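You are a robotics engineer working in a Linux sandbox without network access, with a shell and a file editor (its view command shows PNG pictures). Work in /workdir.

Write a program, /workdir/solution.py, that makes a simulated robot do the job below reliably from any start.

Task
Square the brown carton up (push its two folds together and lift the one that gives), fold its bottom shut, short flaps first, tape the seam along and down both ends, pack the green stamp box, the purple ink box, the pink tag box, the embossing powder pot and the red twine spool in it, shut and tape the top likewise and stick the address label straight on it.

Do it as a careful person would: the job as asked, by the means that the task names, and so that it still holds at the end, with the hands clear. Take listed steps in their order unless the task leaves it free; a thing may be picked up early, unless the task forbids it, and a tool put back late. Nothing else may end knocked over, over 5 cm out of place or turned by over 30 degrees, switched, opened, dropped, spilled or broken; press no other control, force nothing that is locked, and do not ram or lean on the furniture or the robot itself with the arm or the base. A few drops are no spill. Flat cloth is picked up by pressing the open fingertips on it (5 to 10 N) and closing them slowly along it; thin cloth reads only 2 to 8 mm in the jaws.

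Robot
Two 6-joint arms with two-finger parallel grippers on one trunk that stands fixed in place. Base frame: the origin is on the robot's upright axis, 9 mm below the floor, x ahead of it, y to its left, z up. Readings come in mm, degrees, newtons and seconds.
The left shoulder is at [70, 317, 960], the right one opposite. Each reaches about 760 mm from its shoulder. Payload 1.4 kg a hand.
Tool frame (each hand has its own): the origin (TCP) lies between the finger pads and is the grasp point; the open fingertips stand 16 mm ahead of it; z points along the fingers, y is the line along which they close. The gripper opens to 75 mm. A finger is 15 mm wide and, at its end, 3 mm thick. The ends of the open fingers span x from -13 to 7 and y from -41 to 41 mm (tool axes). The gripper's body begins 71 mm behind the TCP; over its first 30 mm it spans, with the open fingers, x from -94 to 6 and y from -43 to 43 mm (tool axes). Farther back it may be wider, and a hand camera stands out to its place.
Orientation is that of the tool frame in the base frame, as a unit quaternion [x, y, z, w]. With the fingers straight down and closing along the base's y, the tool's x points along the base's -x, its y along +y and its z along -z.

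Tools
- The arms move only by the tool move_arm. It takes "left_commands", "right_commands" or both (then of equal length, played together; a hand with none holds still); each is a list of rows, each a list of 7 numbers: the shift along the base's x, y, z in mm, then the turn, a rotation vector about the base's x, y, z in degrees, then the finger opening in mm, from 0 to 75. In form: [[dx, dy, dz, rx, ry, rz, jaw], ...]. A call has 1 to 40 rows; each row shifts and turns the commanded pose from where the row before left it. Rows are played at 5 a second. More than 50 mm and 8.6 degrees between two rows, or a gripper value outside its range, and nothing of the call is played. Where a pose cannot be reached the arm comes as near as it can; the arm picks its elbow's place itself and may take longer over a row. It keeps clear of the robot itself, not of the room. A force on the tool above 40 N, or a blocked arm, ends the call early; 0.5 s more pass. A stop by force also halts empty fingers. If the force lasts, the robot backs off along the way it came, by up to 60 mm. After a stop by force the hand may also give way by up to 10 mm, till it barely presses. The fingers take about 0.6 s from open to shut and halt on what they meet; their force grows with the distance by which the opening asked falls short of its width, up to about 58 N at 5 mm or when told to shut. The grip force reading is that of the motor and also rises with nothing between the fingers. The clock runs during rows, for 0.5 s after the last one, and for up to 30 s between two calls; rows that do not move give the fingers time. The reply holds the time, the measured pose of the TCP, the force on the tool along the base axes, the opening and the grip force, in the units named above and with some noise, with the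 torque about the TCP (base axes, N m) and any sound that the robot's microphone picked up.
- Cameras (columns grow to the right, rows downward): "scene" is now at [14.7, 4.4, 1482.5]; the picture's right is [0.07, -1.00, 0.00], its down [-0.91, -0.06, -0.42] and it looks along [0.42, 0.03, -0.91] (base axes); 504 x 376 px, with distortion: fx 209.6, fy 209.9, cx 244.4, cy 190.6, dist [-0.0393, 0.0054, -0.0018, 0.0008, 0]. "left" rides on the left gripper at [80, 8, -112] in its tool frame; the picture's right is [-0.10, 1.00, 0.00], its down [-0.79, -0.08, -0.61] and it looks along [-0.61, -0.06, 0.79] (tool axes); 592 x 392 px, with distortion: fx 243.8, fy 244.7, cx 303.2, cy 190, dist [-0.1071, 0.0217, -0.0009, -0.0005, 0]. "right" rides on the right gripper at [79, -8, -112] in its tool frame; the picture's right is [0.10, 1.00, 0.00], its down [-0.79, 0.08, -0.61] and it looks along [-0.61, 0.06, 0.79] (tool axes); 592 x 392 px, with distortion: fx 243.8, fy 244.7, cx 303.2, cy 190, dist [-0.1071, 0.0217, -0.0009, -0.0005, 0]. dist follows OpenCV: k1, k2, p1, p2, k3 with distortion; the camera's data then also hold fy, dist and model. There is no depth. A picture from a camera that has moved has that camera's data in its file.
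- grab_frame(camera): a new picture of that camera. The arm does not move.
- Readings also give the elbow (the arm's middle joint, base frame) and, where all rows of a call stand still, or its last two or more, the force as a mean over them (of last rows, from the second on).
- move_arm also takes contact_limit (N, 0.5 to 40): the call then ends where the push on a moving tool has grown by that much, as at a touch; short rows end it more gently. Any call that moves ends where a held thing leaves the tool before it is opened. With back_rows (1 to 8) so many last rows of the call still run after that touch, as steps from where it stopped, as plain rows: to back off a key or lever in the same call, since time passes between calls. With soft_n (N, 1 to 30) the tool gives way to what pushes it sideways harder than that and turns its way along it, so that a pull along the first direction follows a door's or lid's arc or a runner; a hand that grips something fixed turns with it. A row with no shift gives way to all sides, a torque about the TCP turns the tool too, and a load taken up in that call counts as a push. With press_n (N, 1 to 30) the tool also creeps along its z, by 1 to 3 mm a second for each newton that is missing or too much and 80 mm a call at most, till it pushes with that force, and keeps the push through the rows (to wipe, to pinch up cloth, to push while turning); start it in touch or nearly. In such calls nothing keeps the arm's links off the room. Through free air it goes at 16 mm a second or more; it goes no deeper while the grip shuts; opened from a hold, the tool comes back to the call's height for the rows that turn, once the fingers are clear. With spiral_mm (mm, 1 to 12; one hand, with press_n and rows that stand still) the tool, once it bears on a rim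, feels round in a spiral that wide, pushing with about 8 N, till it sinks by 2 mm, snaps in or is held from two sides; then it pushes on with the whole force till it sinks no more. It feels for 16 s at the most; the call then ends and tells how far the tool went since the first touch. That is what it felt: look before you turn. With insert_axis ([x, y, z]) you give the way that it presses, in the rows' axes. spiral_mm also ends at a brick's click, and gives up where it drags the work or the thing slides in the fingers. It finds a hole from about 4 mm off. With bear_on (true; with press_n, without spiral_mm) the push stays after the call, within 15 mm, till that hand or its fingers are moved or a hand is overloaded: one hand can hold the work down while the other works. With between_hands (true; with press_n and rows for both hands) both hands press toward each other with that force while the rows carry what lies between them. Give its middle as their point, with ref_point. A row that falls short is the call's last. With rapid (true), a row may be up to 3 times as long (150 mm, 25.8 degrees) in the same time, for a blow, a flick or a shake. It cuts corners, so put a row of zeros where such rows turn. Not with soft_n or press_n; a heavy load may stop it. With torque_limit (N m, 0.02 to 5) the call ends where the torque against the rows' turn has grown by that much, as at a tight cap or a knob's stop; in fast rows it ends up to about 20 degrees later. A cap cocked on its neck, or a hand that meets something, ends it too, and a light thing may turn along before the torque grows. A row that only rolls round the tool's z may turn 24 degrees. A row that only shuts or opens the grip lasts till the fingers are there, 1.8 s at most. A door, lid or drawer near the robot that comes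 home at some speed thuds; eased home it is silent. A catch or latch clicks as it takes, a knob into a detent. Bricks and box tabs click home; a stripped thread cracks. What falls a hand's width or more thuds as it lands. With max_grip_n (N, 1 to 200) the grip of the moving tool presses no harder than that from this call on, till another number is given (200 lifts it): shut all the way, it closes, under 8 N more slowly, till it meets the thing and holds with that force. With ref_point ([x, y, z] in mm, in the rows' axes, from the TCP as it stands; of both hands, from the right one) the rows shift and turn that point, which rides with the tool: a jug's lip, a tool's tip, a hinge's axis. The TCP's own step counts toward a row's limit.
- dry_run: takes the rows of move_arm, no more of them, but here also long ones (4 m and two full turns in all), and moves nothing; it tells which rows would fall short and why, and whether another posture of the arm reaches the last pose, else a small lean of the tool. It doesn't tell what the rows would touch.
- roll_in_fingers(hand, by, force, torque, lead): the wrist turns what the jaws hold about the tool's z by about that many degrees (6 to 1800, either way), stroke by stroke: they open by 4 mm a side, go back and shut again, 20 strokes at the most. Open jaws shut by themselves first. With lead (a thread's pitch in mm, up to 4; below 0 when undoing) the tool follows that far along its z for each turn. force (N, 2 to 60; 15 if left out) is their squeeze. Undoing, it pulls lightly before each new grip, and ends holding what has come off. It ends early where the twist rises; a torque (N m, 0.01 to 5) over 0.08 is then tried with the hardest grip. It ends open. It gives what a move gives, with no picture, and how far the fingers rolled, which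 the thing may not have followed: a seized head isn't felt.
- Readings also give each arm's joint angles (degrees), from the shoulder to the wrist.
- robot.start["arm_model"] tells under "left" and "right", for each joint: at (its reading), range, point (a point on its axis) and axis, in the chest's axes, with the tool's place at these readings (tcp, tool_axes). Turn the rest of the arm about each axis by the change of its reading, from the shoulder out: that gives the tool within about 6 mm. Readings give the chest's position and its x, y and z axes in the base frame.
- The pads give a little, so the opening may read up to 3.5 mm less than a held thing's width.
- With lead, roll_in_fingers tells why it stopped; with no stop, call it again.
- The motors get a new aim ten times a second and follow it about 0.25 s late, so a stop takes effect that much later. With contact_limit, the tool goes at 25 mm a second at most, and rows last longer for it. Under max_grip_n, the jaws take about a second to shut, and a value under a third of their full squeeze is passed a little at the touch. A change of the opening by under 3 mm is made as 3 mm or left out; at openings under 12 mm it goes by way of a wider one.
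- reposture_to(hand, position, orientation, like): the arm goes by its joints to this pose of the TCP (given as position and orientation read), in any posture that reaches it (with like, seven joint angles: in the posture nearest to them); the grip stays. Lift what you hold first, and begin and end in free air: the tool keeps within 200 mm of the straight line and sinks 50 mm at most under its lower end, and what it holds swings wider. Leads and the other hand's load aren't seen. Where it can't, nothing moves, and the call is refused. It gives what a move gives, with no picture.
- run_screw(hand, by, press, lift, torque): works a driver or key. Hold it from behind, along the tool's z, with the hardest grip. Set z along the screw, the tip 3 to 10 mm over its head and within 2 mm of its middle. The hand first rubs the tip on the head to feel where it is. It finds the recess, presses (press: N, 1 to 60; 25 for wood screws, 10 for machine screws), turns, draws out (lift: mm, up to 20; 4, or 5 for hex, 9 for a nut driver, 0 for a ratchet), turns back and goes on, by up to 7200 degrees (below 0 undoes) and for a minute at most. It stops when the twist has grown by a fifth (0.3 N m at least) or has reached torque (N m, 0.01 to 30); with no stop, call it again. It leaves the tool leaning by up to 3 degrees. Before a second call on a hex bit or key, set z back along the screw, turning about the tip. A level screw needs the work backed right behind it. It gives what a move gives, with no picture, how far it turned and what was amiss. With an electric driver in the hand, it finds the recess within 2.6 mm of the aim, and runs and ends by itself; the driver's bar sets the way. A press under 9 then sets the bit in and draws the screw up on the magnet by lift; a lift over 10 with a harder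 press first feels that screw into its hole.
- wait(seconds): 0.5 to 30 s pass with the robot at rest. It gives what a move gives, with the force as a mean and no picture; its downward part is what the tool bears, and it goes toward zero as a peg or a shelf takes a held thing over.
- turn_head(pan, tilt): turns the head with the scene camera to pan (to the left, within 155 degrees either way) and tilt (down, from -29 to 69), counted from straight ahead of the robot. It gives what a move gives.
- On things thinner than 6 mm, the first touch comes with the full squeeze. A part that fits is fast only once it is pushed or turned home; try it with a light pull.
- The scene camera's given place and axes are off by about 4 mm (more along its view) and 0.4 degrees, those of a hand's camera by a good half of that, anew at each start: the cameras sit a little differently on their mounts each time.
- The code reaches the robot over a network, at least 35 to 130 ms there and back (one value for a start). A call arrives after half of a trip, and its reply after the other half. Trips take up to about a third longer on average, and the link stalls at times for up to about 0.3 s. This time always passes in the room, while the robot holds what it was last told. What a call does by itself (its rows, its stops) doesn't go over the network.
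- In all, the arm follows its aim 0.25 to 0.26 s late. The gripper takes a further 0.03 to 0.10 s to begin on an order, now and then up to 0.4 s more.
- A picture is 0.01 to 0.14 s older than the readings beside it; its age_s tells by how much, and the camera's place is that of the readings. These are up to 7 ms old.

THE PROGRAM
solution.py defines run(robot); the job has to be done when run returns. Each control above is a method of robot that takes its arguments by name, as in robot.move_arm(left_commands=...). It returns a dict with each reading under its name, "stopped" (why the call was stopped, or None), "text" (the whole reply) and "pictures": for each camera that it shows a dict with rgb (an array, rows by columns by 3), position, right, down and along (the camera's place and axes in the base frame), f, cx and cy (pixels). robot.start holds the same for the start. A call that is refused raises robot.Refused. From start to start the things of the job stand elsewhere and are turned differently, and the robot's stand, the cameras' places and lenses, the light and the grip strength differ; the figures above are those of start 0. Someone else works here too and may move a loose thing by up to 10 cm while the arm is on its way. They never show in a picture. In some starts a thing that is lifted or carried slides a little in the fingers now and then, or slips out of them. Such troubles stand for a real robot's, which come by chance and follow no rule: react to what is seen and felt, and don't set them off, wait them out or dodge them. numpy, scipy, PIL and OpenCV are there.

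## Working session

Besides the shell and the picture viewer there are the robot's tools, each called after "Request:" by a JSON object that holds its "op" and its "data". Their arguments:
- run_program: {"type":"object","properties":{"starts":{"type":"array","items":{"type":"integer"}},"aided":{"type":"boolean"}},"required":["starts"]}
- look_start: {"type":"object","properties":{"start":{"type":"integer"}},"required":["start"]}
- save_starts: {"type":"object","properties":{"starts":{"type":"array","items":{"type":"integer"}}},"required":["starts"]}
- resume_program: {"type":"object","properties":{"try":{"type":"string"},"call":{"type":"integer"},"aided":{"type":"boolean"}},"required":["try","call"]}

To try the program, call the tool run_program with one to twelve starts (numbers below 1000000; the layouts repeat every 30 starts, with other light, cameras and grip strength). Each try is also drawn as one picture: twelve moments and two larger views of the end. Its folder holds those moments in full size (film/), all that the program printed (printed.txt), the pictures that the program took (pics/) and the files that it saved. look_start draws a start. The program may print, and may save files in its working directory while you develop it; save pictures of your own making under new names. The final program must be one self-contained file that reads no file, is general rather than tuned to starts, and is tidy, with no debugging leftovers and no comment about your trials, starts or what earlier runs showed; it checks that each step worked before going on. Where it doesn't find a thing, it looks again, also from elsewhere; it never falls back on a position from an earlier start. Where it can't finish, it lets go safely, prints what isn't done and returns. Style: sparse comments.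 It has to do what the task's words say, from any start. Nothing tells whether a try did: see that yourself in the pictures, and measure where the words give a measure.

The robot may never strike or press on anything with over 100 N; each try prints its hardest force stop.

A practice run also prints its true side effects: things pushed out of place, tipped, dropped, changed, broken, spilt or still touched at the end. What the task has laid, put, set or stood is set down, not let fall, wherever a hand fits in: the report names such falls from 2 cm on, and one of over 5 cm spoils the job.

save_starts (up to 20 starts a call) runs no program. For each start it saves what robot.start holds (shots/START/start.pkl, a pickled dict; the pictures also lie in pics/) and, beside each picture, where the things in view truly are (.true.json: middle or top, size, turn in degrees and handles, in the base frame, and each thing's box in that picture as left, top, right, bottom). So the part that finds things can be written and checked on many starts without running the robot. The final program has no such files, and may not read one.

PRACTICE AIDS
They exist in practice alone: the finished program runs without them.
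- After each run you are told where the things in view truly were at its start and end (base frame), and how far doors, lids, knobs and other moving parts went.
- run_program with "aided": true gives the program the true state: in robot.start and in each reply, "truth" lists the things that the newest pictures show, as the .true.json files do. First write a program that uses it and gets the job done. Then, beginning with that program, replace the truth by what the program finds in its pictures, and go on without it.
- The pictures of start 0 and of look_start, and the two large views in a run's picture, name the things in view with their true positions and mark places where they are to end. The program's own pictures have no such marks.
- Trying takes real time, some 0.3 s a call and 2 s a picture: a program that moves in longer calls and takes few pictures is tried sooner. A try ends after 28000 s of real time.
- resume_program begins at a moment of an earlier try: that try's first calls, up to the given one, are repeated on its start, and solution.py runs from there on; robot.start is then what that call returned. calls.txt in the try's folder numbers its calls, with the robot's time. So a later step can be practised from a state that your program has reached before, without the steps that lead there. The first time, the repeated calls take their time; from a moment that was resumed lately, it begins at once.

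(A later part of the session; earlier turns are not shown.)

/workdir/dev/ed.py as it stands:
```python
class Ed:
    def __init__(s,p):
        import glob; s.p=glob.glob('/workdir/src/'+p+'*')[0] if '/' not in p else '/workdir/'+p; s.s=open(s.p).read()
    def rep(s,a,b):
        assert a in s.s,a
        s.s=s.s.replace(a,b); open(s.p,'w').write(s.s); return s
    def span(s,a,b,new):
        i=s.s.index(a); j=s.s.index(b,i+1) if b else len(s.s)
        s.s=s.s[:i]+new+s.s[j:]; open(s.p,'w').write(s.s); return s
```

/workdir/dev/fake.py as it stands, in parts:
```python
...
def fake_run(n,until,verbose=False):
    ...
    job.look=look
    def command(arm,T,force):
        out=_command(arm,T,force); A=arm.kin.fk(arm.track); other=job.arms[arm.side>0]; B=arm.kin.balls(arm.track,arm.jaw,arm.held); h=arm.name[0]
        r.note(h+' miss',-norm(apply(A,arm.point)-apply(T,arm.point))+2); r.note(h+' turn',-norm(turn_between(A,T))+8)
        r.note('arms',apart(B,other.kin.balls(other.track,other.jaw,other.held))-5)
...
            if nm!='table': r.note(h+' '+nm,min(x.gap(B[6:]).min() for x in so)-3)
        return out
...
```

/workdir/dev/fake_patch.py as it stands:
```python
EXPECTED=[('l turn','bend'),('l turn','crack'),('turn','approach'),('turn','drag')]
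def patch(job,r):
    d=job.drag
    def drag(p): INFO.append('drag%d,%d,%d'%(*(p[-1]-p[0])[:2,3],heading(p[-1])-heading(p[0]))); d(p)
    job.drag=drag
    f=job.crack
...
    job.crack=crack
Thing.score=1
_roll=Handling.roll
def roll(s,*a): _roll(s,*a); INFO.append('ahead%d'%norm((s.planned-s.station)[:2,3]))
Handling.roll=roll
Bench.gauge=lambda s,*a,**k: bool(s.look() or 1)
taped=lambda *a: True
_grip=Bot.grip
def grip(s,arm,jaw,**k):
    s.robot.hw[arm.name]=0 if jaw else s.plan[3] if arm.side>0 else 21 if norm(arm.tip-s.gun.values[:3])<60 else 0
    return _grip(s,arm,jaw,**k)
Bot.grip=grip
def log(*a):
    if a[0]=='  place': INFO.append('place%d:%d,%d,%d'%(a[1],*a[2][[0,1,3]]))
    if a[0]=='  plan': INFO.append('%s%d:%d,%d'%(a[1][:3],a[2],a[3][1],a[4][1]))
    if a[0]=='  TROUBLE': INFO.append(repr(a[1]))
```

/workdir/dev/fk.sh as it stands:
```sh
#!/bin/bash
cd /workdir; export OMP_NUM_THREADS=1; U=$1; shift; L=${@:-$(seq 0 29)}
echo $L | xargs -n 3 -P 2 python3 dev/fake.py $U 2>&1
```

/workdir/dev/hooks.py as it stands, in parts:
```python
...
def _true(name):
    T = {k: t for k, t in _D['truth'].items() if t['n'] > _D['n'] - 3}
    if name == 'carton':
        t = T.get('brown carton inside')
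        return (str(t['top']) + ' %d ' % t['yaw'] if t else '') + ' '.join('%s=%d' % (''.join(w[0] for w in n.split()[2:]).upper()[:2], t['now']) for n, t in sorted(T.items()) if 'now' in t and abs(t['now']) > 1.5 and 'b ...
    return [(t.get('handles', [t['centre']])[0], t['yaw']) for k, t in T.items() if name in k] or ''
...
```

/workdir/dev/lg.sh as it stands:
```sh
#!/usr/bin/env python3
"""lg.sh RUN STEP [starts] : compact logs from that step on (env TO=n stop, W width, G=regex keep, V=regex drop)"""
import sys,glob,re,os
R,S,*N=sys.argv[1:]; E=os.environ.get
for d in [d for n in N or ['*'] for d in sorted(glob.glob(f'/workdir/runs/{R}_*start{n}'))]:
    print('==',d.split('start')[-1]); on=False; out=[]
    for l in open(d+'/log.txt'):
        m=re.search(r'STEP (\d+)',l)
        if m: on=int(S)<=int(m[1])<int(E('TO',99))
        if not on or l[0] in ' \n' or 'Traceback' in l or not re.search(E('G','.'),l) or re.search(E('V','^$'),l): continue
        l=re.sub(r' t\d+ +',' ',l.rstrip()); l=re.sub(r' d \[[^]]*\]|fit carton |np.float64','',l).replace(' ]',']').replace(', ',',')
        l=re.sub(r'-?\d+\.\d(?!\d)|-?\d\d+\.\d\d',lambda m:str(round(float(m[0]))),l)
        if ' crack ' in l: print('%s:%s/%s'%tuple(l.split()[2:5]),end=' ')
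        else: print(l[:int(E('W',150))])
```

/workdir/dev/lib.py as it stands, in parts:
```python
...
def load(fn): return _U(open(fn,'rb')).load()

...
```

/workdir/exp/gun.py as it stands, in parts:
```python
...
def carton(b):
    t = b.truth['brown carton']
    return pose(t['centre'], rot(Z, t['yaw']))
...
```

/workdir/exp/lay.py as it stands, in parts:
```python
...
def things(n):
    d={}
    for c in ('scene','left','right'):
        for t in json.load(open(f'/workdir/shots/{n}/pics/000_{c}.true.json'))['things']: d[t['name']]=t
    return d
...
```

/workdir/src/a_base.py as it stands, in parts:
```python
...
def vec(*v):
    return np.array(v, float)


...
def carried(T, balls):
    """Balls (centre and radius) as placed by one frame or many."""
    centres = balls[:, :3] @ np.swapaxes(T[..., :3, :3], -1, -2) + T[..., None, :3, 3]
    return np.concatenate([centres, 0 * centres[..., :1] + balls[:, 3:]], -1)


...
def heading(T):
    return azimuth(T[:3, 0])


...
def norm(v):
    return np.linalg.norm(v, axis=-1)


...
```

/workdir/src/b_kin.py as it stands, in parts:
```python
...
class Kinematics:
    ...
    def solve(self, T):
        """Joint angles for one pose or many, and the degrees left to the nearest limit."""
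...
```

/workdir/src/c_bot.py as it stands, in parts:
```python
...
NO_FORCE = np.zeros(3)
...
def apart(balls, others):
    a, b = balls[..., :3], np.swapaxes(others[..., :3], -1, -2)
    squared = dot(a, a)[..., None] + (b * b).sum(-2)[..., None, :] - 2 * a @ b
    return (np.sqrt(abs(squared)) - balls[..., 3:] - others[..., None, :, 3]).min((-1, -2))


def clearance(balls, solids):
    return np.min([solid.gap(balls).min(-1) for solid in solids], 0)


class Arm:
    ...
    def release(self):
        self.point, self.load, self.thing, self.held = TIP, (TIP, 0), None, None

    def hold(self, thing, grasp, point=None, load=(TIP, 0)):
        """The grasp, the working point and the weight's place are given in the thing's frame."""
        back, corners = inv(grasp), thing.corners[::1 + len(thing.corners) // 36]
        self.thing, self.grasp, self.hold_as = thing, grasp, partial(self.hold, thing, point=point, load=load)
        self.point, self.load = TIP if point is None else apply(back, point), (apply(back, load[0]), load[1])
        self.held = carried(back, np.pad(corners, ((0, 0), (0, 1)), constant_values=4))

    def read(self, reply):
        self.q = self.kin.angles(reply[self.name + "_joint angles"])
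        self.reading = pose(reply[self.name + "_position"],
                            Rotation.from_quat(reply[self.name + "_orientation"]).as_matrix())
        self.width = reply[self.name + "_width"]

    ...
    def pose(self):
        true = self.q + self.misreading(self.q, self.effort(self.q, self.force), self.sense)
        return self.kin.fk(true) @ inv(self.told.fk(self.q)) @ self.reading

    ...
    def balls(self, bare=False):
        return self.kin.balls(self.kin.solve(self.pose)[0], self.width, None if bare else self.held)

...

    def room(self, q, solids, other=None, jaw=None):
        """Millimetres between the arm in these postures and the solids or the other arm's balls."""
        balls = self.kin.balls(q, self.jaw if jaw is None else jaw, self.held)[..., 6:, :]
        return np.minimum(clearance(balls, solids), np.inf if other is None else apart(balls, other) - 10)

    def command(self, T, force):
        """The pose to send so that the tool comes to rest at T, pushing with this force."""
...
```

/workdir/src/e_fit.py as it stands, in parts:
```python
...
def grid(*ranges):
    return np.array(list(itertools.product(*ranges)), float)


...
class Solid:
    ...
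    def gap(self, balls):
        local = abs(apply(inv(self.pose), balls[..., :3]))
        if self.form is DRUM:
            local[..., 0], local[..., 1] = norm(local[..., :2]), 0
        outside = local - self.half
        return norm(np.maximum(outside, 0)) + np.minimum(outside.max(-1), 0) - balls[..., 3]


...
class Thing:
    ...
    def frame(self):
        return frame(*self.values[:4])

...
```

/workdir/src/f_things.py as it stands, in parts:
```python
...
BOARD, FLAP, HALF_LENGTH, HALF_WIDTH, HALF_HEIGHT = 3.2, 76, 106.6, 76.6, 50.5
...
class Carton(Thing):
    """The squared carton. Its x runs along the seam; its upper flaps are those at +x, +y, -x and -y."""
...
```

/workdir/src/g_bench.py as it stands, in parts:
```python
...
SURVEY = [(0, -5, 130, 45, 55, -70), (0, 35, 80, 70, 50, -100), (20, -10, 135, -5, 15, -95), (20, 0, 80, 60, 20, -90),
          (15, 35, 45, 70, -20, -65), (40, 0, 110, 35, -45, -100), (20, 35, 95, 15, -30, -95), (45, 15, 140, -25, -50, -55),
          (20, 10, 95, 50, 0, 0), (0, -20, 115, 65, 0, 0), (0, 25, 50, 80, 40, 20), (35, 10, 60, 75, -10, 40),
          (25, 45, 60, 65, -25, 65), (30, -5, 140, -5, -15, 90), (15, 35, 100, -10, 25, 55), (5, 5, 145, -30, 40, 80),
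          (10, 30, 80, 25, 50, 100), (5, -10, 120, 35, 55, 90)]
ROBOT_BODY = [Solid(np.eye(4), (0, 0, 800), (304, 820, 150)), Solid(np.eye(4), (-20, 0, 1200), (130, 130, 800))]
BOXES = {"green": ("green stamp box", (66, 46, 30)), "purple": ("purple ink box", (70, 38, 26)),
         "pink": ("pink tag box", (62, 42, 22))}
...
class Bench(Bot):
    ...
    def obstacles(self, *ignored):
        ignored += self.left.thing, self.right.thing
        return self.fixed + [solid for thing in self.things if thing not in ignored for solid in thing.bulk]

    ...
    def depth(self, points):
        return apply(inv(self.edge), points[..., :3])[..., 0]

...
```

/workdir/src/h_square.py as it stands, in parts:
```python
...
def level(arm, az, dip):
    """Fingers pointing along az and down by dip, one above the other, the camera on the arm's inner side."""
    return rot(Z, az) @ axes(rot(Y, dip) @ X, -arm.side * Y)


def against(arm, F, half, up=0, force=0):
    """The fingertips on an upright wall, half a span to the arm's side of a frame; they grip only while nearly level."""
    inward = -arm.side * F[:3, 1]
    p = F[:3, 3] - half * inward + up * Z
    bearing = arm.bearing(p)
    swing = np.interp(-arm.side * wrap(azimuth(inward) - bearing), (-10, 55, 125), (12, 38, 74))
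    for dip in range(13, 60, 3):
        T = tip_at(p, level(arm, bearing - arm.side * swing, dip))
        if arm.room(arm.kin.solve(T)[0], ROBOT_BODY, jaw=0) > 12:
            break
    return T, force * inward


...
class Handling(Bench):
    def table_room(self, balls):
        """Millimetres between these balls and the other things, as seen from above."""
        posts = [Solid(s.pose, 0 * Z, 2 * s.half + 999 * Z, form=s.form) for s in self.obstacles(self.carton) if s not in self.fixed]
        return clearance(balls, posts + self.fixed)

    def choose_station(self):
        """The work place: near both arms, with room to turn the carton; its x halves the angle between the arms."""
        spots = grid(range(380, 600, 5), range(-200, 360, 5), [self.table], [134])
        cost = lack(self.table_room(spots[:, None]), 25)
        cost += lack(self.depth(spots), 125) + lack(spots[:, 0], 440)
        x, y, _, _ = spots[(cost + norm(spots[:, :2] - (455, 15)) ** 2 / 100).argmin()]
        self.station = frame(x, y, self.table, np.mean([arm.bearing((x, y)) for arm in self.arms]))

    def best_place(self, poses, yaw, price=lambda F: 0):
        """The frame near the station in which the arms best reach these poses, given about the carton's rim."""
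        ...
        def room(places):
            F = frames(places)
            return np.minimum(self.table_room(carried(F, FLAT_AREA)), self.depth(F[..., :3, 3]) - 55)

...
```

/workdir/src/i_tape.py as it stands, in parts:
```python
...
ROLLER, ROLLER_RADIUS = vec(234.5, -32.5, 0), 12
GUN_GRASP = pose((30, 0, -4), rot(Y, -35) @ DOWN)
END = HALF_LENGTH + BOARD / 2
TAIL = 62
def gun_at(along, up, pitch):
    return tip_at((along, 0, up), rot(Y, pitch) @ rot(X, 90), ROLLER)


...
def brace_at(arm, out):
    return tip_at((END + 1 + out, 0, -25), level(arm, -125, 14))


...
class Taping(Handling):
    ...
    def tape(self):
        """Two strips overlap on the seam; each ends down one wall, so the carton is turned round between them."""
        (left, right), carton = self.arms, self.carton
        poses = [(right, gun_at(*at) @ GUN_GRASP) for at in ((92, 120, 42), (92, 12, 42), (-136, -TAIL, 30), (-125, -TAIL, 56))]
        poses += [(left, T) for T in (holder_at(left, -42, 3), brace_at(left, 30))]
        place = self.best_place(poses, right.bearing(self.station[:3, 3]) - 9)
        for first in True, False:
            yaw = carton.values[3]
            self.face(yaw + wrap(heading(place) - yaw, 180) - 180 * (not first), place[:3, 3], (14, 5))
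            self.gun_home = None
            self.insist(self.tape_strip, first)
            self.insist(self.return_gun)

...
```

Request:
{"op": "resume_program", "data": {"try": "053_start9", "call": 399, "aided": true}}

```text
start 9: the program ran to its end; ended at 955 s after 120 calls; force stops 0; side effects: tape gun is still touched; picture: runs/054_start9/film.png
truly, at the start (base frame, mm): brown carton middle [471.0, 29.0, 742.0], turned -91.0 degrees; green stamp box middle [448.0, 426.0, 762.0], turned -21.0 degrees; brown carton inside top [426.0, 30.0, 819.0], turned -91.0 degrees; purple ink box middle [417.0, 344.0, 760.0], turned -21.0 degrees; pink tag box middle [385.0, 259.0, 758.0], turned -21.0 degrees; embossing powder pot middle [510.0, 358.0, 766.0], turned -21.0 degrees; red twine spool middle [476.0, 269.0, 767.0], turned -21.0 degrees; address label middle [432.0, -468.0, 816.0], turned -102.0 degrees; red tape gun middle [393.0, -287.0, 770.0], turned -11.0 degrees; label feeder middle [458.0, -474.0, 778.0], turned -102.0 degrees; brown carton right bottom flap middle [382.0, -150.0, 745.0], turned to -0.0 degrees (shut 90.0, open 0.0); brown carton back bottom flap middle [379.0, -119.0, 752.0], turned to 0.0 degrees (shut 90.0, open 0.0); order goods board middle [449.0, 327.0, 746.0], turned -21.0 degrees; brown carton back wall middle [468.0, -121.0, 752.0], turned to 178.0 degrees (shut 90.0, open 0.0); brown carton back top flap middle [556.0, -123.0, 752.0], turned to 0.0 degrees (shut 90.0, open 0.0)
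truly, at the end (base frame, mm): brown carton middle [373.0, 46.0, 793.0], turned 39.0 degrees; address label middle [432.0, -468.0, 816.0], turned -102.0 degrees; brown carton right wall middle [504.0, 54.0, 793.0], turned to 89.7 degrees (shut 90.0, open 0.0); brown carton right top flap middle [475.0, 30.0, 840.0], turned to 90.0 degrees (shut 90.0, open 0.0); red tape gun middle [234.0, -136.0, 984.0], turned 33.0 degrees; brown carton front top flap middle [397.0, 16.0, 844.0], turned to 90.3 degrees (shut 90.0, open 0.0); brown carton back top flap middle [447.0, -43.0, 844.0], turned to 89.9 degrees (shut 90.0, open 0.0); brown carton back wall middle [471.0, -72.0, 793.0], turned to 90.3 degrees (shut 90.0, open 0.0); brown carton left wall middle [339.0, -81.0, 793.0], turned to 89.7 degrees (shut 90.0, open 0.0); order goods board middle [449.0, 327.0, 746.0], turned -21.0 degrees; carton leaflet middle [832.0, -58.0, 873.0], turned -93.0 degrees; yellow t-shirt middle [841.0, 374.0, 763.0], its own corners (two of the hem, then the upper outer ends) [[805.0, 333.0, 742.0], [787.0, 398.0, 742.0], [822.0, 427.0, 742.0], [892.0, 284.0, 742.0]], the middle of its top edge [839.0, 404.0, 771.0], 29% lying open
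truly, parts that move: brown carton right bottom flap turns from 90 (shut) to 0 (open) degrees: -0 at the start, -0 to 89.8 on the way, 89.7 at the end; brown carton back bottom flap turns from 90 (shut) to 0 (open) degrees: 0 at the start, 0 to 90.1 on the way, 90 at the end; brown carton back wall turns from 90 (shut) to 0 (open) degrees: 178 at the start, 90.3 to 178 on the way, 90.3 at the end; brown carton back top flap turns from 90 (shut) to 0 (open) degrees: 0 at the start, 0 to 90.8 on the way, 89.9 at the end; brown carton right top flap turns from 90 (shut) to 0 (open) degrees: 0.3 at the start, -94.2 to 98.8 on the way, 90 at the end; brown carton left top flap turns from 90 (shut) to 0 (open) degrees: 1.1 at the start, -91.9 to 99.2 on the way, 90 at the end; brown carton left wall turns from 90 (shut) to 0 (open) degrees: 89.7 at the start, 89.7 to 89.7 on the way, 89.7 at the end; brown carton right wall turns from 90 (shut) to 0 (open) degrees: 89.7 at the start, 89.7 to 89.7 on the way, 89.7 at the end
FAILED 8 519 Failed('the arm was stopped on its way')
```

```bash
cd /workdir && sed -i "s/if 'now' in t and abs(t\['now'\]) > 1.5 and 'back wall' not in n and 'right wall' not in n)/if 'now' in t and abs(t['now']) > 1.5 and 'back wall' not in n and 'right wall' not in n and not (abs(t['now'] - 90) < 1.1 and ('left' in n or 'right' in n)))/" dev/hooks.py && W=170 dev/lg.sh 054 7 9 | sed 's/ LW=89//; s/ [LR]B=89//g'
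```

```text
== 9
399 STEP 7 fold its top shut
401 ok 0.78 [399 -57 740 52 -1 -47 0 -43 0] [404,-54,748] 52 LT=-45 RT=-46
406 ok 0.74 [399 -56 738 52 0 68 1 65 -1] [404,-54,748] 52 LT=68 RT=69
408 ok 0.79 [399 -57 739 51 1 68 0 66 0] LT=68 RT=69
410 !! {'right hand out of reach,approached as far as the arm can': "row 2 (row 2: the arm would meet the robot's body; short by 3 mm and 4 degrees)"}
411 !! {'right hand out of reach,approached as far as the arm can': "row 1 (row 1: the arm would meet the robot's body; short by 2 mm and 3 degrees)"}
411 clamp [20 23 -1] [-121 -153 2]
413 ok 0.85 [434 3 739 86 0 68 2 67 -1] [441,5,748] 86 LT=68 RT=69
417 ok 0.75 [437 4 738 86 -0 69 1 68 -1] [441,5,748] 86 LT=68 RT=69
421 holder [-31 2 -13]
423 long [1 -107 4]
428 ok 0.83 [436 3 737 86 0 88 1 85 44] BB=90 BT=44 LT=86 RT=86
430 long [-14 -107 7]
434 ok 0.77 [429 2 738 84 0 82 45 82 44] BT=44 FT=44 LT=86 RT=86
434 STEP 8 tape its top
434 place 2.56 [0 0 0 8]
436 ok 0.82 [428 1 740 84 0 82 44 82 43] BT=44 FT=44 LT=86 RT=86
439 clamp [1 110 3] [1 -112 -7]
441 ok 0.85 [448 -5 739 43 -0 83 42 82 43] BT=44 FT=44 LT=86 RT=86
443 ok 0.84 [449 -5 739 43 0 84 42 82 43] BT=44 FT=44 LT=86 RT=86
446 clamp [-2 78 6] [-2 -83 -7]
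448 ok 0.83 [446 5 739 37 0 84 42 82 43] BT=44 FT=44 LT=86 RT=86
451 fit tape gun ok 0.55 [300 -288 770 -11] [([303,-285,770],-11)]
459 ok 0.72 [446 6 739 37 0 85 41 82 45] BB=90 BT=44 FT=44 LT=86 RT=86
462 gauge 0.51 [-1 -1 2 -1 -1 2]
463 holder [-78 -36 11]
466 !! {'heard': 'rip,rip'}
466 tack [75 -4 9] rip,ripsnaprip,rip
468 !! {'heard': 'rip,rip,rip,rip'}
468 end [-100 -3 9]
470 !! {'right hand out of reach,approached as far as the arm can': "row 5 (row 5: the arm would meet the robot's body; short by 5 mm and 1 degrees)"}
472 !! {'right hand out of reach,approached as far as the arm can': "row 5 (row 5: the arm would meet the robot's body; short by 9 mm and 1 degrees)"}
474 !! {'heard': 'snap'}
474 wall (-62,30,7) [-54 -36 6] [82 -4 -36] snap
475 !! {'heard': 'rip'}
475 wall (-62,56,0) [-50 -1 4] [106 -2 -27] snaprip
476 !! {'heard': 'rip'}
477 !! {'heard': 'snap'}
479 ok 0.81 [418 -16 738 40 0 89 84 89 84] BT=89 FT=90 LT=89 RT=89
480 taped 1.00 [61 59 58 56 57 54 55 53 54 52 50 52 50 49 50 50 50 48]
480 taped 1.00 [14 11 8 7 9 14 19]
480 TROUBLE the tape does not stick
483 ok 0.84 [418 -16 737 39 0 89 81 89 84] BT=89 FT=90 LT=89 RT=89
486 gauge 0.48 [0 0 -1 0 0 0]
489 !! {'heard': 'rip,rip'}
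489 tack [39 12 11] snapripripsnaprip,rip
490 !! {'heard': 'rip,rip'}
490 end [-101 -4 14]
491 !! {'heard': 'snap'}
492 !! {'right hand out of reach,approached as far as the arm can': "row 3 (row 3: the arm would meet the robot's body; short by 14 mm and 2 degrees)"}
493 !! {'right hand out of reach,approached as far as the arm can': "row 1 (row 1: the arm would meet the robot's body; short by 5 mm and 4 degrees)"}
493 TROUBLE the arm was stopped on its way
496 ok 0.82 [419 -15 737 39 0 89 87 89 89] BT=89 FT=90 LT=89 RT=89
499 gauge 0.48 [-1 0 0 -0 0 0]
502 !! {'heard': 'rip,rip'}
502 tack [44 6 9] snapripripsnaprip,riprip,ripsnaprip,rip
503 !! {'right hand out of reach,approached as far as the arm can': 'row 20 (row 20: joint 4 at its end (1 is at the shoulder); short by 7 mm and 2 degrees)','heard': 'ri
503 end [-98 14 7]
504 !! {'right hand out of reach,approached as far as the arm can': 'row 3 (row 3: joint 4 at its end (1 is at the shoulder); short by 10 mm and 3 degrees)'}
505 !! {'right hand out of reach,approached as far as the arm can': "row 3 (row 3: the arm would meet the robot's body; short by 8 mm and 2 degrees)"}
506 !! {'right hand out of reach,approached as far as the arm can': "row 2 (row 2: the arm would meet the robot's body; short by 15 mm and 3 degrees)"}
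506 TROUBLE the arm was stopped on its way
507 !! {'heard': 'snap'}
509 ok 0.80 [418 -15 737 39 0 89 87 89 89] BT=89 FT=90 LT=89 RT=89
512 gauge 0.48 [0 0 -1 0 0 0]
515 !! {'heard': 'rip,rip'}
515 tack [45 5 10] snapripripsnaprip,riprip,ripsnaprip,riprip,ripsnaprip,rip
516 !! {'right hand out of reach,approached as far as the arm can': 'row 19 (row 19: joint 4 at its end (1 is at the shoulder); short by 4 mm and 0 degrees)','heard': 'ri
516 end [-100 15 8]
517 !! {'right hand out of reach,approached as far as the arm can': 'row 3 (row 3: joint 4 at its end (1 is at the shoulder); short by 11 mm and 4 degrees)'}
518 !! {'right hand out of reach,approached as far as the arm can': "row 6 (row 6: the arm would meet the robot's body; short by 3 mm and 3 degrees)"}
519 !! {'right hand out of reach,approached as far as the arm can': "row 2 (row 2: the arm would meet the robot's body; short by 16 mm and 2 degrees)"}
519 TROUBLE the arm was stopped on its way
<run_path>.Failed: the arm was stopped on its way
```

```bash
cd /workdir && export OMP_NUM_THREADS=1; ls runs/054_start9/pics | tail -5; cat > /tmp/a.py <<'EOF'
exec(open('/workdir/dev/lib.py').read())
job=load('runs/054_start9/state8.pkl')[0]
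c=job.carton; arm=job.right
names=['up%d'%i for i in range(6)]+['fo%d'%i for i in range(8)]+['m45','m74','mot1','mot2','b1','b2','b3','cam']+['rail%d'%i for i in range(6)]+['f%d'%i for i in range(14)]
def show(tag,T,force=NO_FORCE):
    q,m=arm.kin.solve(T); C=arm.command(T,force); qa=arm.told.solve(C)[0]
    b=arm.told.balls(qa,20); g=np.array([s.gap(b) for s in ROBOT_BODY]).min(0); i=6+g[6:].argmin()
    d=norm(b[14:,None,:3]-b[None,:6,:3])-b[14:,None,3]-b[None,:6,3]; j,k=np.unravel_index(d.argmin(),d.shape)
    print(tag,qa.round(),m.round(),'body',g[i].round(),names[i],b[i].round(),'self',d.min().round(),names[14+j],names[k])
arm.hold(job.gun,GUN_GRASP,ROLLER,(vec(105,10,0),4))
for x,y,yaw in ((446,6,37),(418,-15,39)):
  F=frame(x,y,c.rim,yaw); wall=-END-12
  for at in ((8-END,12,38),(-END-28,18,35),(wall-16,10,33),(wall-9,-25,30),(wall,-62,30)):
    show((x,at),F@gun_at(*at)@GUN_GRASP)
arm.release()
F=frame(399,-57,c.rim-24,51-90)
for h,up,f in ((35,25,0),(17,0,0),(3,0,0),(3,0,1.5),(3,0,5)): show((h,f),*against(arm,F,HALF_LENGTH+h,up,f))
print(arm.offset,arm.kin.base,arm.told.base,arm.kin.low,arm.kin.high)
EOF
python3 /tmp/a.py
```

```text
558_scene.png
559_left.json
559_left.png
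560_right.json
560_right.png
(446, (-100.19999999999999, 12, 38)) [  1.   2. 125.  66.  74.  12.] 19.0 body 160.0 f11 [ 253. -191. 1021.   18.] self 58.0 cam up3
(446, (-136.2, 18, 35)) [ -6.   0. 131.  80.  72.  -7.] 7.0 body 132.0 f11 [ 216. -218. 1011.   18.] self 17.0 cam up2
(446, (-136.2, 10, 33)) [ -7.   3. 134.  78.  72. -12.] 8.0 body 117.0 f11 [ 214. -221.  995.   18.] self 6.0 cam up2
(446, (-129.2, -25, 30)) [ -8.  10. 139.  67.  74. -16.] 19.0 body 79.0 f11 [ 214. -221.  949.   18.] self -1.0 cam up1
(446, (-120.19999999999999, -62, 30)) [ -5.  18. 140.  54.  75. -12.] 18.0 body 60.0 f11 [ 220. -214.  913.   18.] self 10.0 cam up1
(418, (-100.19999999999999, 12, 38)) [ -4.   3. 126.  82.  69.  -5.] 4.0 body 143.0 f11 [ 230. -217. 1017.   18.] self 28.0 cam up3
(418, (-136.2, 18, 35)) [-10. -12. 137.  81.  67.  -5.] -5.0 body 125.0 f12 [ 210. -231. 1005.   18.] self 6.0 cam up2
(418, (-136.2, 10, 33)) [-13.  -7. 140.  82.  67. -14.] -3.0 body 108.0 f12 [ 208. -237.  988.   18.] self -13.0 cam up2
(418, (-129.2, -25, 30)) [-16.  14. 138.  80.  64. -34.] 7.0 body 65.0 f11 [ 193. -252.  947.   18.] self -28.0 cam up1
(418, (-120.19999999999999, -62, 30)) [-14.  22. 140.  69.  67. -30.] 19.0 body 40.0 f11 [ 197. -243.  911.   18.] self -16.0 cam up1
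(35, 0) [ -7.   4. 168. -39.  51.  49.] 7.0 body 13.0 cam [ 164. -216.  908.   22.] self 73.0 cam up0
(17, 0) [ -2.  15. 165. -47.  46.  51.] 9.0 body 9.0 cam [ 180. -201.  889.   22.] self 100.0 cam up0
(3, 0) [ -3.  40. 166. -87.  57.  62.] -3.0 body 4.0 cam [ 178. -206.  861.   22.] self 109.0 m74 up2
(3, 1.5) [ -3.  40. 166. -87.  56.  62.] -3.0 body 5.0 cam [ 179. -206.  861.   22.] self 109.0 m74 up2
(3, 5) [ -3.  40. 165. -87.  56.  63.] -3.0 body 9.0 cam [ 183. -204.  861.   22.] self 110.0 m74 up2
[-0.4  0.1  0.   3.7 -0.7  0.8] [  70.6 -298.6  958.3] [  60.2 -300.1  960. ] [-148.  -88.    2.  -88.  -88. -118.] [173. 118. 175.  88.  88. 118.]
```

```bash
cd /workdir; python3 - <<'EOF'
exec(open('/workdir/dev/ed.py').read())
B='''ROBOT_BODY = [Solid(np.eye(4), (0, 0, 800), (304, 820, 150)), Solid(np.eye(4), (-20, 0, 1200), (130, 130, 800))]
'''
Ed('c_').span('    def room(self','    def command','''    def room(self, q, solids=(), other=None, jaw=None):
        """Millimetres between the arm in these postures and the robot itself, the solids or the other arm's balls."""
        jaw = self.jaw if jaw is None else jaw
        aimed, balls = self.told.balls(q - self.offset, jaw), self.kin.balls(q, jaw, self.held)[..., 6:, :]
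        own = np.minimum(apart(aimed[..., 14:, :], aimed[..., :5, :]), clearance(aimed[..., 6:, :], ROBOT_BODY)) - 10
        return np.minimum(np.minimum(own, clearance(balls, solids)), np.inf if other is None else apart(balls, other) - 10)

''').rep("for solid in solids], 0)","for solid in solids], 0, initial=np.inf)")
Ed('h_').rep("if arm.room(arm.kin.solve(T)[0], ROBOT_BODY, jaw=0) > 12:","if arm.room(arm.kin.solve(T)[0], jaw=0) > 6:")
Ed('i_').rep("(92, 12, 42), (-136, -TAIL, 30)","(92, 12, 42), (-140, 10, 33), (-136, -TAIL, 30)")
EOF
cat dev/fake.py | head -70; FROM=0 timeout 560 dev/fk.sh 9 9 23 0 18 19 22 | cut -c1-500
```

```text
"""kinematic dry run: fake.py UNTIL [layouts...]"""
exec(open('/workdir/dev/lib.py').read())
import traceback
class Fake:
    class Refused(Exception): pass
    def __init__(s,n):
        s.start=start_of(n); s.t=0; s.calls=0; s.pics=0; s.notes={}; s.hw={}
        s.kin={h:Kinematics(s.start,h) for h in ('left','right')}
        s.T={h:pose(s.start[h+'_position'],Rotation.from_quat(s.start[h+'_orientation']).as_matrix()) for h in s.kin}; s.w={h:75 for h in s.kin}
    def reply(s):
        r=dict(stopped=None,text='',time_s=s.t)
        for h,K in s.kin.items():
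            a=s.job.__dict__[h]; T=a.kin.fk(a.track-a.misreading(a.track,a.effort(a.track,a.force),a.sense)); q=K.solve(T)[0]*K.signs+(0,0,0,0,90,0)
            r.update({h+'_position':T[:3,3],h+'_orientation':Rotation.from_matrix(T[:3,:3]).as_quat(),h+'_width':max(s.w[h],s.hw.get(h,0)),h+'_joint angles':np.insert(q,2,0)})
        return r
    def note(s,k,v):
        k=(s.step,k)
        if v<s.notes.get(k,(1e9,))[0]: s.notes[k]=(v,[f.name+str(f.lineno) for f in traceback.extract_stack() if '/src/' in f.filename and 'c_bot' not in f.filename and not f.name.startswith(('reach','<'))][-1])
    def move_arm(s,**kw):
        for h in s.kin:
            for row in kw.get(h+'_commands',[]):
                assert norm(row[:3])<=50 and norm(row[3:6])<=8.6 and 0<=row[6]<=75
                s.w[h]=row[6]; n=len(kw[h+'_commands'])
        s.t+=.2*n+.6; s.calls+=1
        return s.reply()
    def turn_head(s,**kw): return s.reply()
    def wait(s,**kw): return s.reply()
def full_layout(n):
    L=layout(n); f=f'/workdir/dev/cache/L{n}.pkl'
    if os.path.exists(f): L.update(pickle.load(open(f,'rb')))
    if 'tray' not in L: v=L['purple ink box']; L['tray']=vec(*apply(frame(*v),(36,0,-6)),v[3])
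    if 'gun' not in L:
        d=L['label']-L['flat']; a=azimuth(d)+83; L['gun']=vec(*apply(frame(*L['label'][:3],a),(-100,170,-47)),a)
    if 'edge' not in L:
        a=np.clip(azimuth(L['label']-L['tray'])+87,-16,16); F=frame(0,0,L['table'],a)
        d=min(apply(inv(F),np.vstack([s.corners for s in f(frame(*L[k]))]))[:,0].min() for k,f in (('flat',flat_shape),('gun',gun_shape),('tray',tray_shape)))
        L['edge']=F@pose((d-35,0,0))
    for k,p in (('green stamp box',(-36,88)),('purple ink box',(-36,0)),('pink tag box',(-36,-90)),('embossing powder pot',(45,50)),('red twine spool',(45,-45))):
        if k not in L: L[k]=vec(*apply(frame(*L['tray']),(*p,6)),L['tray'][3])
    return L
def fake_run(n,until,verbose=False):
    r=Fake(n); job=r.job=Job(r); L=full_layout(n); r.step=0; INFO.clear()
    def stock(views):
        job.table=L['table']; job.carton=Thing('carton',flat_shape,L['flat'],14,180); job.gun=Thing('tape gun',gun_shape,L['gun'],10); job.feeder=Thing('label feeder',feeder_shape,L['label'],10); job.tray=Thing('tray',tray_shape,L['tray'],12)
        job.boxes=[Thing(name,partial(box_shape,size,c),L[name],6,180) for c,(name,size) in BOXES.items()]
        job.drums=[Thing(name,sh,L[name],5,0) for name,sh in (("embossing powder pot", pot_shape), ("red twine spool", spool_shape))]
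        job.things=[job.carton,job.gun,job.feeder,job.tray]+job.boxes+job.drums; job.fence(L['edge'])
    job.take_stock=stock
    def look(*c): r.pics+=len(c) or 3; return [None]*len(c)
    job.look=look
    def command(arm,T,force):
        out=_command(arm,T,force); A=arm.kin.fk(arm.track); other=job.arms[arm.side>0]; B=arm.kin.balls(arm.track,arm.jaw,arm.held); h=arm.name[0]
        r.note(h+' miss',-norm(apply(A,arm.point)-apply(T,arm.point))+2); r.note(h+' turn',-norm(turn_between(A,T))+8)
        r.note('arms',apart(B,other.kin.balls(other.track,other.jaw,other.held))-5)
        for nm,so in list(zip(('platform','pillar','back','wall'),[[x] for x in job.fixed]))+[(t.name.split()[-1],t.bulk) for t in job.things if t not in (job.carton,job.left.thing,job.right.thing)]:
            if nm!='table': r.note(h+' '+nm,min(x.gap(B[6:]).min() for x in so)-3)
        return out
    Arm.command=command
    patch(job,r)
    try:
        for r.step,(w,step) in enumerate(job.steps()[:until+1]): step()
    except Failed as e: print('  FAILED',e,[f.name+str(f.lineno) for f in traceback.extract_tb(e.__traceback__)][1:-1])
    print(n,'t%d c%d p%d'%(r.t,r.calls,r.pics),vec(*job.station[:2,3],heading(job.station)).round(),*INFO,*['| %d %s %d %s'%(*k,*v) for k,v in r.notes.items() if v[0]<0 and k[0]>=int(os.environ.get('FROM',0)) and not any(a in k[1] and v[1].startswith(b) for a,b in EXPECTED)])
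    return job
_command=Arm.command; INFO=[]
log=snap=lambda *a: None
calibrate=lambda *a: None
Thing.fit=Carton.fit=lambda *a,**k: True
exec(open('/workdir/dev/fake_patch.py').read())
if __name__=='__main__':
18 t800 c332 p197 [460. -85.  -8.] drag99,-8,-3 flat460,-127,-7 s33 ahead0 place3115:-12,36,12 ahead0 ahead0 place769:-36,12,0 pur0:9,40 pin11:4,-40 emb0:9,64 red0:9,-63 gre80:-35,0 place1244:0,12,16 | 3 l turn -8 fold_flaps348 | 4 arms -6 tape_top89 | 4 r turn -3 tape_end109 | 4 r platform -61 take_gun44 | 4 r back -12 approach76 | 4 r gun -20 take_gun44 | 6 l tray -3 pick75 | 6 l box -22 pick75 | 6 l pot -15 pick75 | 6 l spool -23 pick75 | 8 arms -6 tape_top89 | 8 r turn -4 tape_end109 | 8 r p
19 t845 c347 p203 [450.  80.   7.] drag45,15,8 flat390,115,-7 s101 ahead0 place188:-24,-12,4 ahead0 ahead0 place81:-12,-12,-4 pur0:9,40 pin0:4,-40 emb0:9,64 red0:9,-64 gre1:0,0 place74:-12,-12,8 | 1 l tray 0 crack149 | 1 r gun -5 crack151 | 4 arms -6 tape_top89 | 4 r back -8 approach76 | 4 r gun -20 put_gun61 | 5 r back -19 clamp230 | 6 l tray -3 pick75 | 6 l box -22 pick75 | 6 l pot -15 pick75 | 6 l spool -23 pick75 | 8 arms -6 tape_top89 | 8 l back -6 clamp230 | 8 r back -33 approach76 | 8 r g
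22 t861 c355 p215 [455.  15.   1.] drag-92,-84,-41 drag4,-1,-25 drag5,8,-29 flat425,78,-7 s130 ahead0 place153:-24,12,4 ahead0 ahead0 place26:-12,-24,4 pur0:9,39 pin0:4,-39 emb0:9,63 red0:9,-64 gre1:0,0 place22:-12,48,12 | 4 arms -6 tape_top89 | 4 r gun -20 take_gun44 | 6 l tray -4 pick75 | 6 l box -22 pick75 | 6 l pot -15 pick75 | 6 l spool -23 pick75 | 8 arms -6 tape_top89 | 8 r gun -20 take_gun44 | 9 r feeder -27 take_label20
9 t831 c347 p203 [445.   5.   0.] drag41,11,1 flat505,-37,0 s33 ahead0 place182:-12,12,4 ahead0 ahead0 place21:-12,-36,4 pur0:9,-40 pin0:4,39 emb0:9,64 red0:9,-64 gre1:0,0 place131:12,12,8 | 4 arms -6 tape_top89 | 4 r gun -20 take_gun44 | 6 l tray -3 pick75 | 6 l box -22 pick75 | 6 l pot -15 pick75 | 6 l spool -23 pick75 | 8 arms -6 tape_top89 | 8 r back -2 approach76 | 8 r gun -20 put_gun61 | 9 r feeder -27 take_label20
23 t860 c357 p207 [440. 120.  11.] drag-50,15,-31 flat395,162,-7 s110 ahead0 place544:-24,-24,0 ahead30 ahead15 place489:-12,-24,-12 pur0:9,40 pin0:4,-40 emb0:9,64 red0:9,-64 gre1:0,0 place127:-12,-12,4 | 1 l tray -6 crack149 | 4 l turn -1 tape_end109 | 4 arms -6 tape_top89 | 4 r gun -20 take_gun44 | 6 l tray -2 pick75 | 6 l box -22 pick75 | 6 l pot -15 pick75 | 6 l spool -23 pick75 | 8 arms -6 tape_top89 | 8 l back -1 approach76 | 8 r gun -20 take_gun44 | 9 r wall -7 take_label15 | 9 r feeder -
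0 t870 c357 p207 [440. 130.  12.] drag-44,12,-28 flat440,214,-7 s130 ahead0 place640:-12,-36,0 ahead30 ahead14 place579:-12,-36,-12 pur55:9,39 pin0:4,-40 emb0:9,63 red0:9,-64 gre80:-35,0 place106:-12,-12,4 | 4 l turn 0 tape_end109 | 4 arms -6 tape_top89 | 4 r gun -20 take_gun44 | 5 r turn -1 clamp230 | 6 l tray 0 pick75 | 6 l box -22 pick75 | 6 l pot -15 pick75 | 6 l spool -23 pick75 | 8 arms -6 tape_top89 | 8 r gun -20 take_gun44 | 9 r feeder -27 take_label20
```

```bash
cd /workdir && export OMP_NUM_THREADS=1; cat dev/fake_patch.py; cat > dev/places.py <<'EOF'
exec(open('/workdir/dev/fake.py').read().split("if __name__")[0])
class Stop(Exception): pass
def one(n):
    import io,contextlib
    global SURVEY; SURVEY=[]
    with contextlib.redirect_stdout(io.StringIO()): job=fake_run(n,0)
    job.choose_station(); job.things[0]=job.carton=Carton((*job.station[:3,3],90,0)); job.carton.lying=False
    out='%2d st %s'%(n,job.station[:2,3].astype(int))
    def bp(poses,yaw,*a,**k):
        nonlocal out
        F=Handling.best_place(job,poses,yaw,*a,**k); r=[]
        for arm,T in poses:
            q,m=arm.kin.solve(F@T); r.append((m,arm.room(q,jaw=0),clearance(arm.kin.balls(q,0)[6:],job.obstacles(job.carton)[2:])))
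        r=np.array(r)
        out+=' | %d,%d,%d tab%d dep%d m%d(%d) own%d(%d) ob%d(%d)'%(*F[:2,3],heading(F)-yaw,job.table_room(carried(F, grid([0], [0], [-100], [134]))),job.depth(F[:3,3]),*np.c_[r.min(0),r.argmin(0)].ravel())
        raise Stop
    job.best_place=bp
    for shut,f in ((False,job.tape),(True,job.tape),(True,job.pack)):
        job.carton.bottom_shut=shut
        try: f()
        except Stop: pass
    return out
if __name__=='__main__':
    from multiprocessing import Pool
    print('\n'.join(Pool(2).map(one,list(map(int,sys.argv[1:])) or range(30),1)))
EOF
python3 dev/places.py
```

```text
EXPECTED=[('l turn','bend'),('l turn','crack'),('turn','approach'),('turn','drag')]
def patch(job,r):
    d=job.drag
    def drag(p): INFO.append('drag%d,%d,%d'%(*(p[-1]-p[0])[:2,3],heading(p[-1])-heading(p[0]))); d(p)
    job.drag=drag
    f=job.crack
    def crack(j): F=job.flatF=job.across(); INFO.append('flat%d,%d,%d s%d'%(*F[:2,3],heading(F),job.slide_at(F))); f(j); return 14
    job.crack=crack
Thing.score=1
_roll=Handling.roll
def roll(s,*a): _roll(s,*a); INFO.append('ahead%d'%norm((s.planned-s.station)[:2,3]))
Handling.roll=roll
Bench.gauge=lambda s,*a,**k: bool(s.look() or 1)
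taped=lambda *a: True
_grip=Bot.grip
def grip(s,arm,jaw,**k):
    s.robot.hw[arm.name]=0 if jaw else s.plan[3] if arm.side>0 else 21 if norm(arm.tip-s.gun.values[:3])<60 else 0
    return _grip(s,arm,jaw,**k)
Bot.grip=grip
def log(*a):
    if a[0]=='  place': INFO.append('place%d:%d,%d,%d'%(a[1],*a[2][[0,1,3]]))
    if a[0]=='  plan': INFO.append('%s%d:%d,%d'%(a[1][:3],a[2],a[3][1],a[4][1]))
    if a[0]=='  TROUBLE': INFO.append(repr(a[1]))multiprocessing.pool.RemoteTraceback: 
"""
Traceback (most recent call last):
  File "/workdir/dev/places.py", line 6, in one
    with contextlib.redirect_stdout(io.StringIO()): job=fake_run(n,0)
                                                        ~~~~~~~~^^^^^
  File "<string>", line 63, in fake_run
AttributeError: 'Job' object has no attribute 'station'
"""

The above exception was the direct cause of the following exception:

Traceback (most recent call last):
  File "/workdir/dev/places.py", line 25, in <module>
    print('\n'.join(Pool(2).map(one,list(map(int,sys.argv[1:])) or range(30),1)))
                    ~~~~~~~~~~~^^^^^^^^^^^^^^^^^^^^^^^^^^^^^^^^^^^^^^^^^^^^^^^^
AttributeError: 'Job' object has no attribute 'station'
```

```bash
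cd /workdir && export OMP_NUM_THREADS=1; sed -i "s/^class Stop/Job.station=np.eye(4)\nclass Stop/" dev/places.py; python3 dev/places.py
```

```text
multiprocessing.pool.RemoteTraceback: 
"""
Traceback (most recent call last):
  File "/workdir/dev/places.py", line 7, in one
    with contextlib.redirect_stdout(io.StringIO()): job=fake_run(n,0)
                                                        ~~~~~~~~^^^^^
  File "<string>", line 61, in fake_run
  File "/workdir/src/g_bench.py", line 122, in survey
    self.take_stock(views)
    ~~~~~~~~~~~~~~~^^^^^^^
  File "<string>", line 44, in stock
KeyError: 'label'
"""

The above exception was the direct cause of the following exception:

Traceback (most recent call last):
  File "/workdir/dev/places.py", line 26, in <module>
    print('\n'.join(Pool(2).map(one,list(map(int,sys.argv[1:])) or range(30),1)))
                    ~~~~~~~~~~~^^^^^^^^^^^^^^^^^^^^^^^^^^^^^^^^^^^^^^^^^^^^^^^^
KeyError: 'label'
```

```bash
cd /workdir && export OMP_NUM_THREADS=1; python3 dev/places.py $(seq 0 26) 2>&1 | tail -30
```

```text
"""
Traceback (most recent call last):
  File "/workdir/dev/places.py", line 7, in one
    with contextlib.redirect_stdout(io.StringIO()): job=fake_run(n,0)
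                                                        ~~~~~~~~^^^^^
  File "<string>", line 61, in fake_run
  File "/workdir/src/g_bench.py", line 122, in survey
    self.take_stock(views)
    ~~~~~~~~~~~~~~~^^^^^^^
  File "<string>", line 44, in stock
KeyError: 'label'
"""

The above exception was the direct cause of the following exception:

Traceback (most recent call last):
  File "/workdir/dev/places.py", line 26, in <module>
    print('\n'.join(Pool(2).map(one,list(map(int,sys.argv[1:])) or range(30),1)))
                    ~~~~~~~~~~~^^^^^^^^^^^^^^^^^^^^^^^^^^^^^^^^^^^^^^^^^^^^^^^^
KeyError: 'label'
```

```bash
cd /workdir && export OMP_NUM_THREADS=1; sed -i "s/^    if 'tray' not in L: v=/    if 'label feeder' in L: L['label']=L['label feeder']\n    if 'tray' not in L: v=/" dev/fake.py; python3 dev/places.py $(seq 0 26) 2>&1 | tail -27
```

```text
 0 st [440 130] | 428,94,0 tab3 dep108 m-7(0) own55(3) ob91(6) | 428,118,4 tab21 dep110 m5(0) own49(3) ob70(6) | 428,94,-12 tab3 dep108 m-6(2) own106(3) ob88(3)
 1 st [450  50] | 438,38,4 tab24 dep112 m5(0) own11(3) ob77(6) | 450,50,8 tab26 dep125 m12(6) own19(3) ob68(6) | 438,38,0 tab24 dep112 m7(2) own104(3) ob114(3)
 2 st [455  15] | 431,27,4 tab10 dep145 m1(6) own13(3) ob94(6) | 455,27,8 tab17 dep169 m8(6) own6(3) ob23(6) | 431,-45,-4 tab61 dep158 m2(0) own91(5) ob117(3)
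 3 st [455  15] | 431,27,4 tab69 dep107 m1(6) own13(3) ob98(6) | 443,63,12 tab36 dep113 m11(0) own19(3) ob18(6) | 443,-9,3 tab89 dep124 m8(2) own105(5) ob122(1)
 4 st [455  15] | 431,51,8 tab57 dep234 m4(0) own19(3) ob-15(6) | 431,63,16 tab46 dep234 m5(0) own15(3) ob14(6) | 443,-9,0 tab26 dep244 m10(2) own102(5) ob81(1)
 5 st [455  15] | 431,51,8 tab62 dep154 m1(0) own19(3) ob32(6) | 443,63,12 tab56 dep168 m10(0) own19(3) ob23(6) | 443,-9,4 tab49 dep157 m8(2) own105(5) ob147(3)
 6 st [455  75] | 443,51,4 tab10 dep109 m-8(0) own20(3) ob94(6) | 443,63,4 tab20 dep110 m7(6) own23(3) ob76(6) | 443,51,-3 tab10 dep109 m1(2) own109(5) ob89(3)
 7 st [440 160] | 416,112,0 tab11 dep106 m-1(0) own53(3) ob69(6) | 428,136,4 tab16 dep124 m3(0) own50(3) ob53(6) | 428,112,-16 tab1 dep118 m-5(2) own93(3) ob122(3)
 8 st [455  15] | 431,39,8 tab12 dep176 m5(0) own6(3) ob95(6) | 443,39,8 tab12 dep187 m11(6) own9(3) ob26(6) | 443,-21,0 tab63 dep197 m10(0) own102(5) ob114(1)
 9 st [445   5] | 433,17,4 tab15 dep164 m2(6) own3(3) ob95(6) | 457,17,8 tab11 dep187 m8(6) own2(3) ob47(6) | 433,-31,4 tab62 dep173 m8(5) own98(5) ob109(1)
10 st [445  60] | 433,60,4 tab29 dep145 m-2(0) own27(3) ob83(6) | 433,60,4 tab29 dep145 m12(6) own16(3) ob68(6) | 433,48,0 tab17 dep146 m2(2) own105(5) ob79(3)
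11 st [455  15] | 431,51,8 tab10 dep158 m6(0) own19(3) ob55(6) | 443,39,8 tab22 dep170 m11(6) own9(3) ob31(6) | 443,-9,0 tab69 dep168 m10(2) own103(5) ob130(3)
12 st [455  70] | 431,70,4 tab40 dep100 m0(0) own37(3) ob75(6) | 443,82,8 tab41 dep114 m7(0) own32(3) ob64(6) | 443,46,-4 tab14 dep107 m2(2) own108(5) ob127(3)
13 st [480  25] | 456,37,8 tab56 dep102 m-5(0) own19(3) ob81(6) | 456,73,12 tab84 dep108 m7(6) own35(3) ob64(6) | 468,13,4 tab31 dep110 m4(2) own122(5) ob95(3)
14 st [455  25] | 431,61,8 tab64 dep212 m0(0) own26(3) ob0(6) | 431,61,11 tab64 dep212 m12(6) own11(3) ob7(6) | 443,13,0 tab15 dep221 m6(2) own104(5) ob101(1)
15 st [455  15] | 431,39,8 tab15 dep121 m6(0) own7(3) ob91(6) | 443,39,8 tab13 dep133 m11(6) own10(3) ob26(6) | 431,-33,0 tab53 dep127 m13(0) own95(5) ob106(3)
16 st [440 -40] | 416,-4,4 tab1 dep140 m-2(6) own-5(3) ob90(6) | 464,-28,12 tab3 dep191 m-4(2) own-5(3) ob24(6) | 428,-64,0 tab51 dep163 m-5(0) own88(5) ob79(1)
17 st [455  75] | 419,63,4 tab15 dep219 m1(0) own25(3) ob-21(6) | 419,75,12 tab27 dep220 m3(0) own11(3) ob4(6) | 431,63,-4 tab14 dep231 m0(2) own105(5) ob85(1)
18 st [460 -85] | 448,-49,12 tab-12 dep246 m-15(2) own-35(3) ob17(6) | 460,-73,16 tab12 dep263 m-7(2) own-14(2) ob13(6) | 424,-73,0 tab10 dep227 m-4(0) own85(5) ob106(1)
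19 st [450  80] | 426,68,4 tab15 dep227 m4(0) own25(3) ob6(6) | 438,68,8 tab13 dep239 m12(0) own21(3) ob3(6) | 438,68,-4 tab13 dep239 m3(2) own103(3) ob92(1)
20 st [445  65] | 433,53,4 tab19 dep175 m-2(0) own18(3) ob26(6) | 433,77,8 tab40 dep178 m12(6) own22(3) ob26(6) | 433,41,0 tab9 dep174 m4(2) own104(5) ob85(3)
21 st [485 -45] | 437,-33,8 tab-2 dep201 m-10(2) own-31(3) ob37(6) | 473,-33,11 tab7 dep237 m-9(6) own-7(3) ob16(6) | 425,-57,0 tab20 dep192 m3(0) own89(5) ob121(1)
22 st [455  15] | 431,27,3 tab51 dep130 m0(6) own14(3) ob55(6) | 443,63,11 tab77 dep145 m8(0) own19(3) ob63(6) | 443,-9,3 tab14 dep139 m7(2) own105(5) ob101(3)
23 st [440 120] | 416,96,0 tab13 dep168 m0(0) own56(3) ob15(6) | 428,108,4 tab18 dep182 m9(0) own42(3) ob3(6) | 428,96,-12 tab7 dep180 m-7(2) own106(3) ob109(3)
24 st [480  15] | 444,39,7 tab70 dep95 m1(6) own19(3) ob72(6) | 456,51,12 tab76 dep110 m9(0) own21(3) ob61(6) | 468,15,4 tab42 dep114 m2(2) own121(5) ob114(3)
25 st [450 110] | 438,74,0 tab6 dep103 m-3(0) own47(3) ob57(6) | 438,98,4 tab22 dep109 m11(0) own42(3) ob50(6) | 438,86,-8 tab14 dep106 m-5(2) own111(3) ob115(3)
26 st [455  20] | 419,56,8 tab73 dep176 m4(0) own19(3) ob-1(6) | 431,56,11 tab68 dep188 m12(6) own6(3) ob-6(6) | 431,-4,3 tab13 dep176 m8(2) own99(5) ob130(3)
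```

```bash
cd /workdir && export OMP_NUM_THREADS=1; python3 - <<'EOF'
exec(open('/workdir/dev/ed.py').read())
Ed('i_').rep("pose((30, 0, -4)","pose((44, 0, -4)").rep("level(arm, -125, 14)","level(arm, -112, 14)").rep("(92, 120, 42), (92, 12, 42)","(92, 36, 42)")
EOF
python3 dev/places.py 0 2 4 7 9 13 16 17 18 21 23 26 2>&1 | cut -d'|' -f1-3;  python3 -c "
import cv2,numpy as np
ims=[cv2.imread('runs/054_start9/'+f) for f in ('f451_tape.jpg','g462.jpg')]
cv2.imwrite('v/m.png',np.hstack([ims[0],ims[1][:,:400]]))"
```

```text
 0 st [440 130] | 440,130,0 tab24 dep124 m11(0) own94(2) ob118(1) | 440,130,0 tab24 dep124 m13(5) own55(2) ob66(5) 
 2 st [455  15] | 455,15,0 tab28 dep171 m15(2) own36(2) ob100(5) | 455,15,0 tab28 dep171 m14(2) own20(2) ob39(5) 
 4 st [455  15] | 443,27,4 tab62 dep245 m14(2) own24(2) ob23(5) | 443,39,8 tab51 dep245 m15(2) own21(2) ob24(5) 
 7 st [440 160] | 440,160,-4 tab24 dep141 m12(5) own83(2) ob60(5) | 440,160,0 tab24 dep141 m12(5) own56(2) ob66(5) 
 9 st [445   5] | 445,5,0 tab24 dep178 m14(2) own23(2) ob121(5) | 469,5,0 tab22 dep201 m14(2) own22(2) ob65(5) 
13 st [480  25] | 480,25,4 tab32 dep124 m14(2) own44(2) ob106(5) | 480,25,4 tab32 dep124 m14(2) own39(2) ob89(5) 
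16 st [440 -40] | 440,-40,-4 tab24 dep170 m8(5) own22(2) ob90(5) | 452,-28,0 tab8 dep180 m13(2) own0(2) ob21(5) 
17 st [455  75] | 443,75,4 tab26 dep244 m15(2) own54(2) ob18(5) | 443,75,8 tab26 dep244 m15(2) own38(2) ob23(5) 
18 st [460 -85] | 436,-73,0 tab10 dep239 m2(5) own-11(2) ob20(5) | 484,-61,16 tab8 dep284 m-2(1) own5(1) ob20(5) 
21 st [485 -45] | 437,-45,0 tab9 dep203 m13(5) own7(2) ob50(5) | 509,-21,11 tab16 dep271 m11(5) own32(1) ob17(5) 
23 st [440 120] | 440,120,0 tab24 dep196 m13(5) own88(2) ob41(5) | 440,120,0 tab24 dep196 m13(5) own52(2) ob26(5) 
26 st [455  20] | 455,20,4 tab26 dep204 m14(2) own24(2) ob25(5) | 455,32,8 tab38 dep207 m15(2) own20(2) ob27(5) 
```

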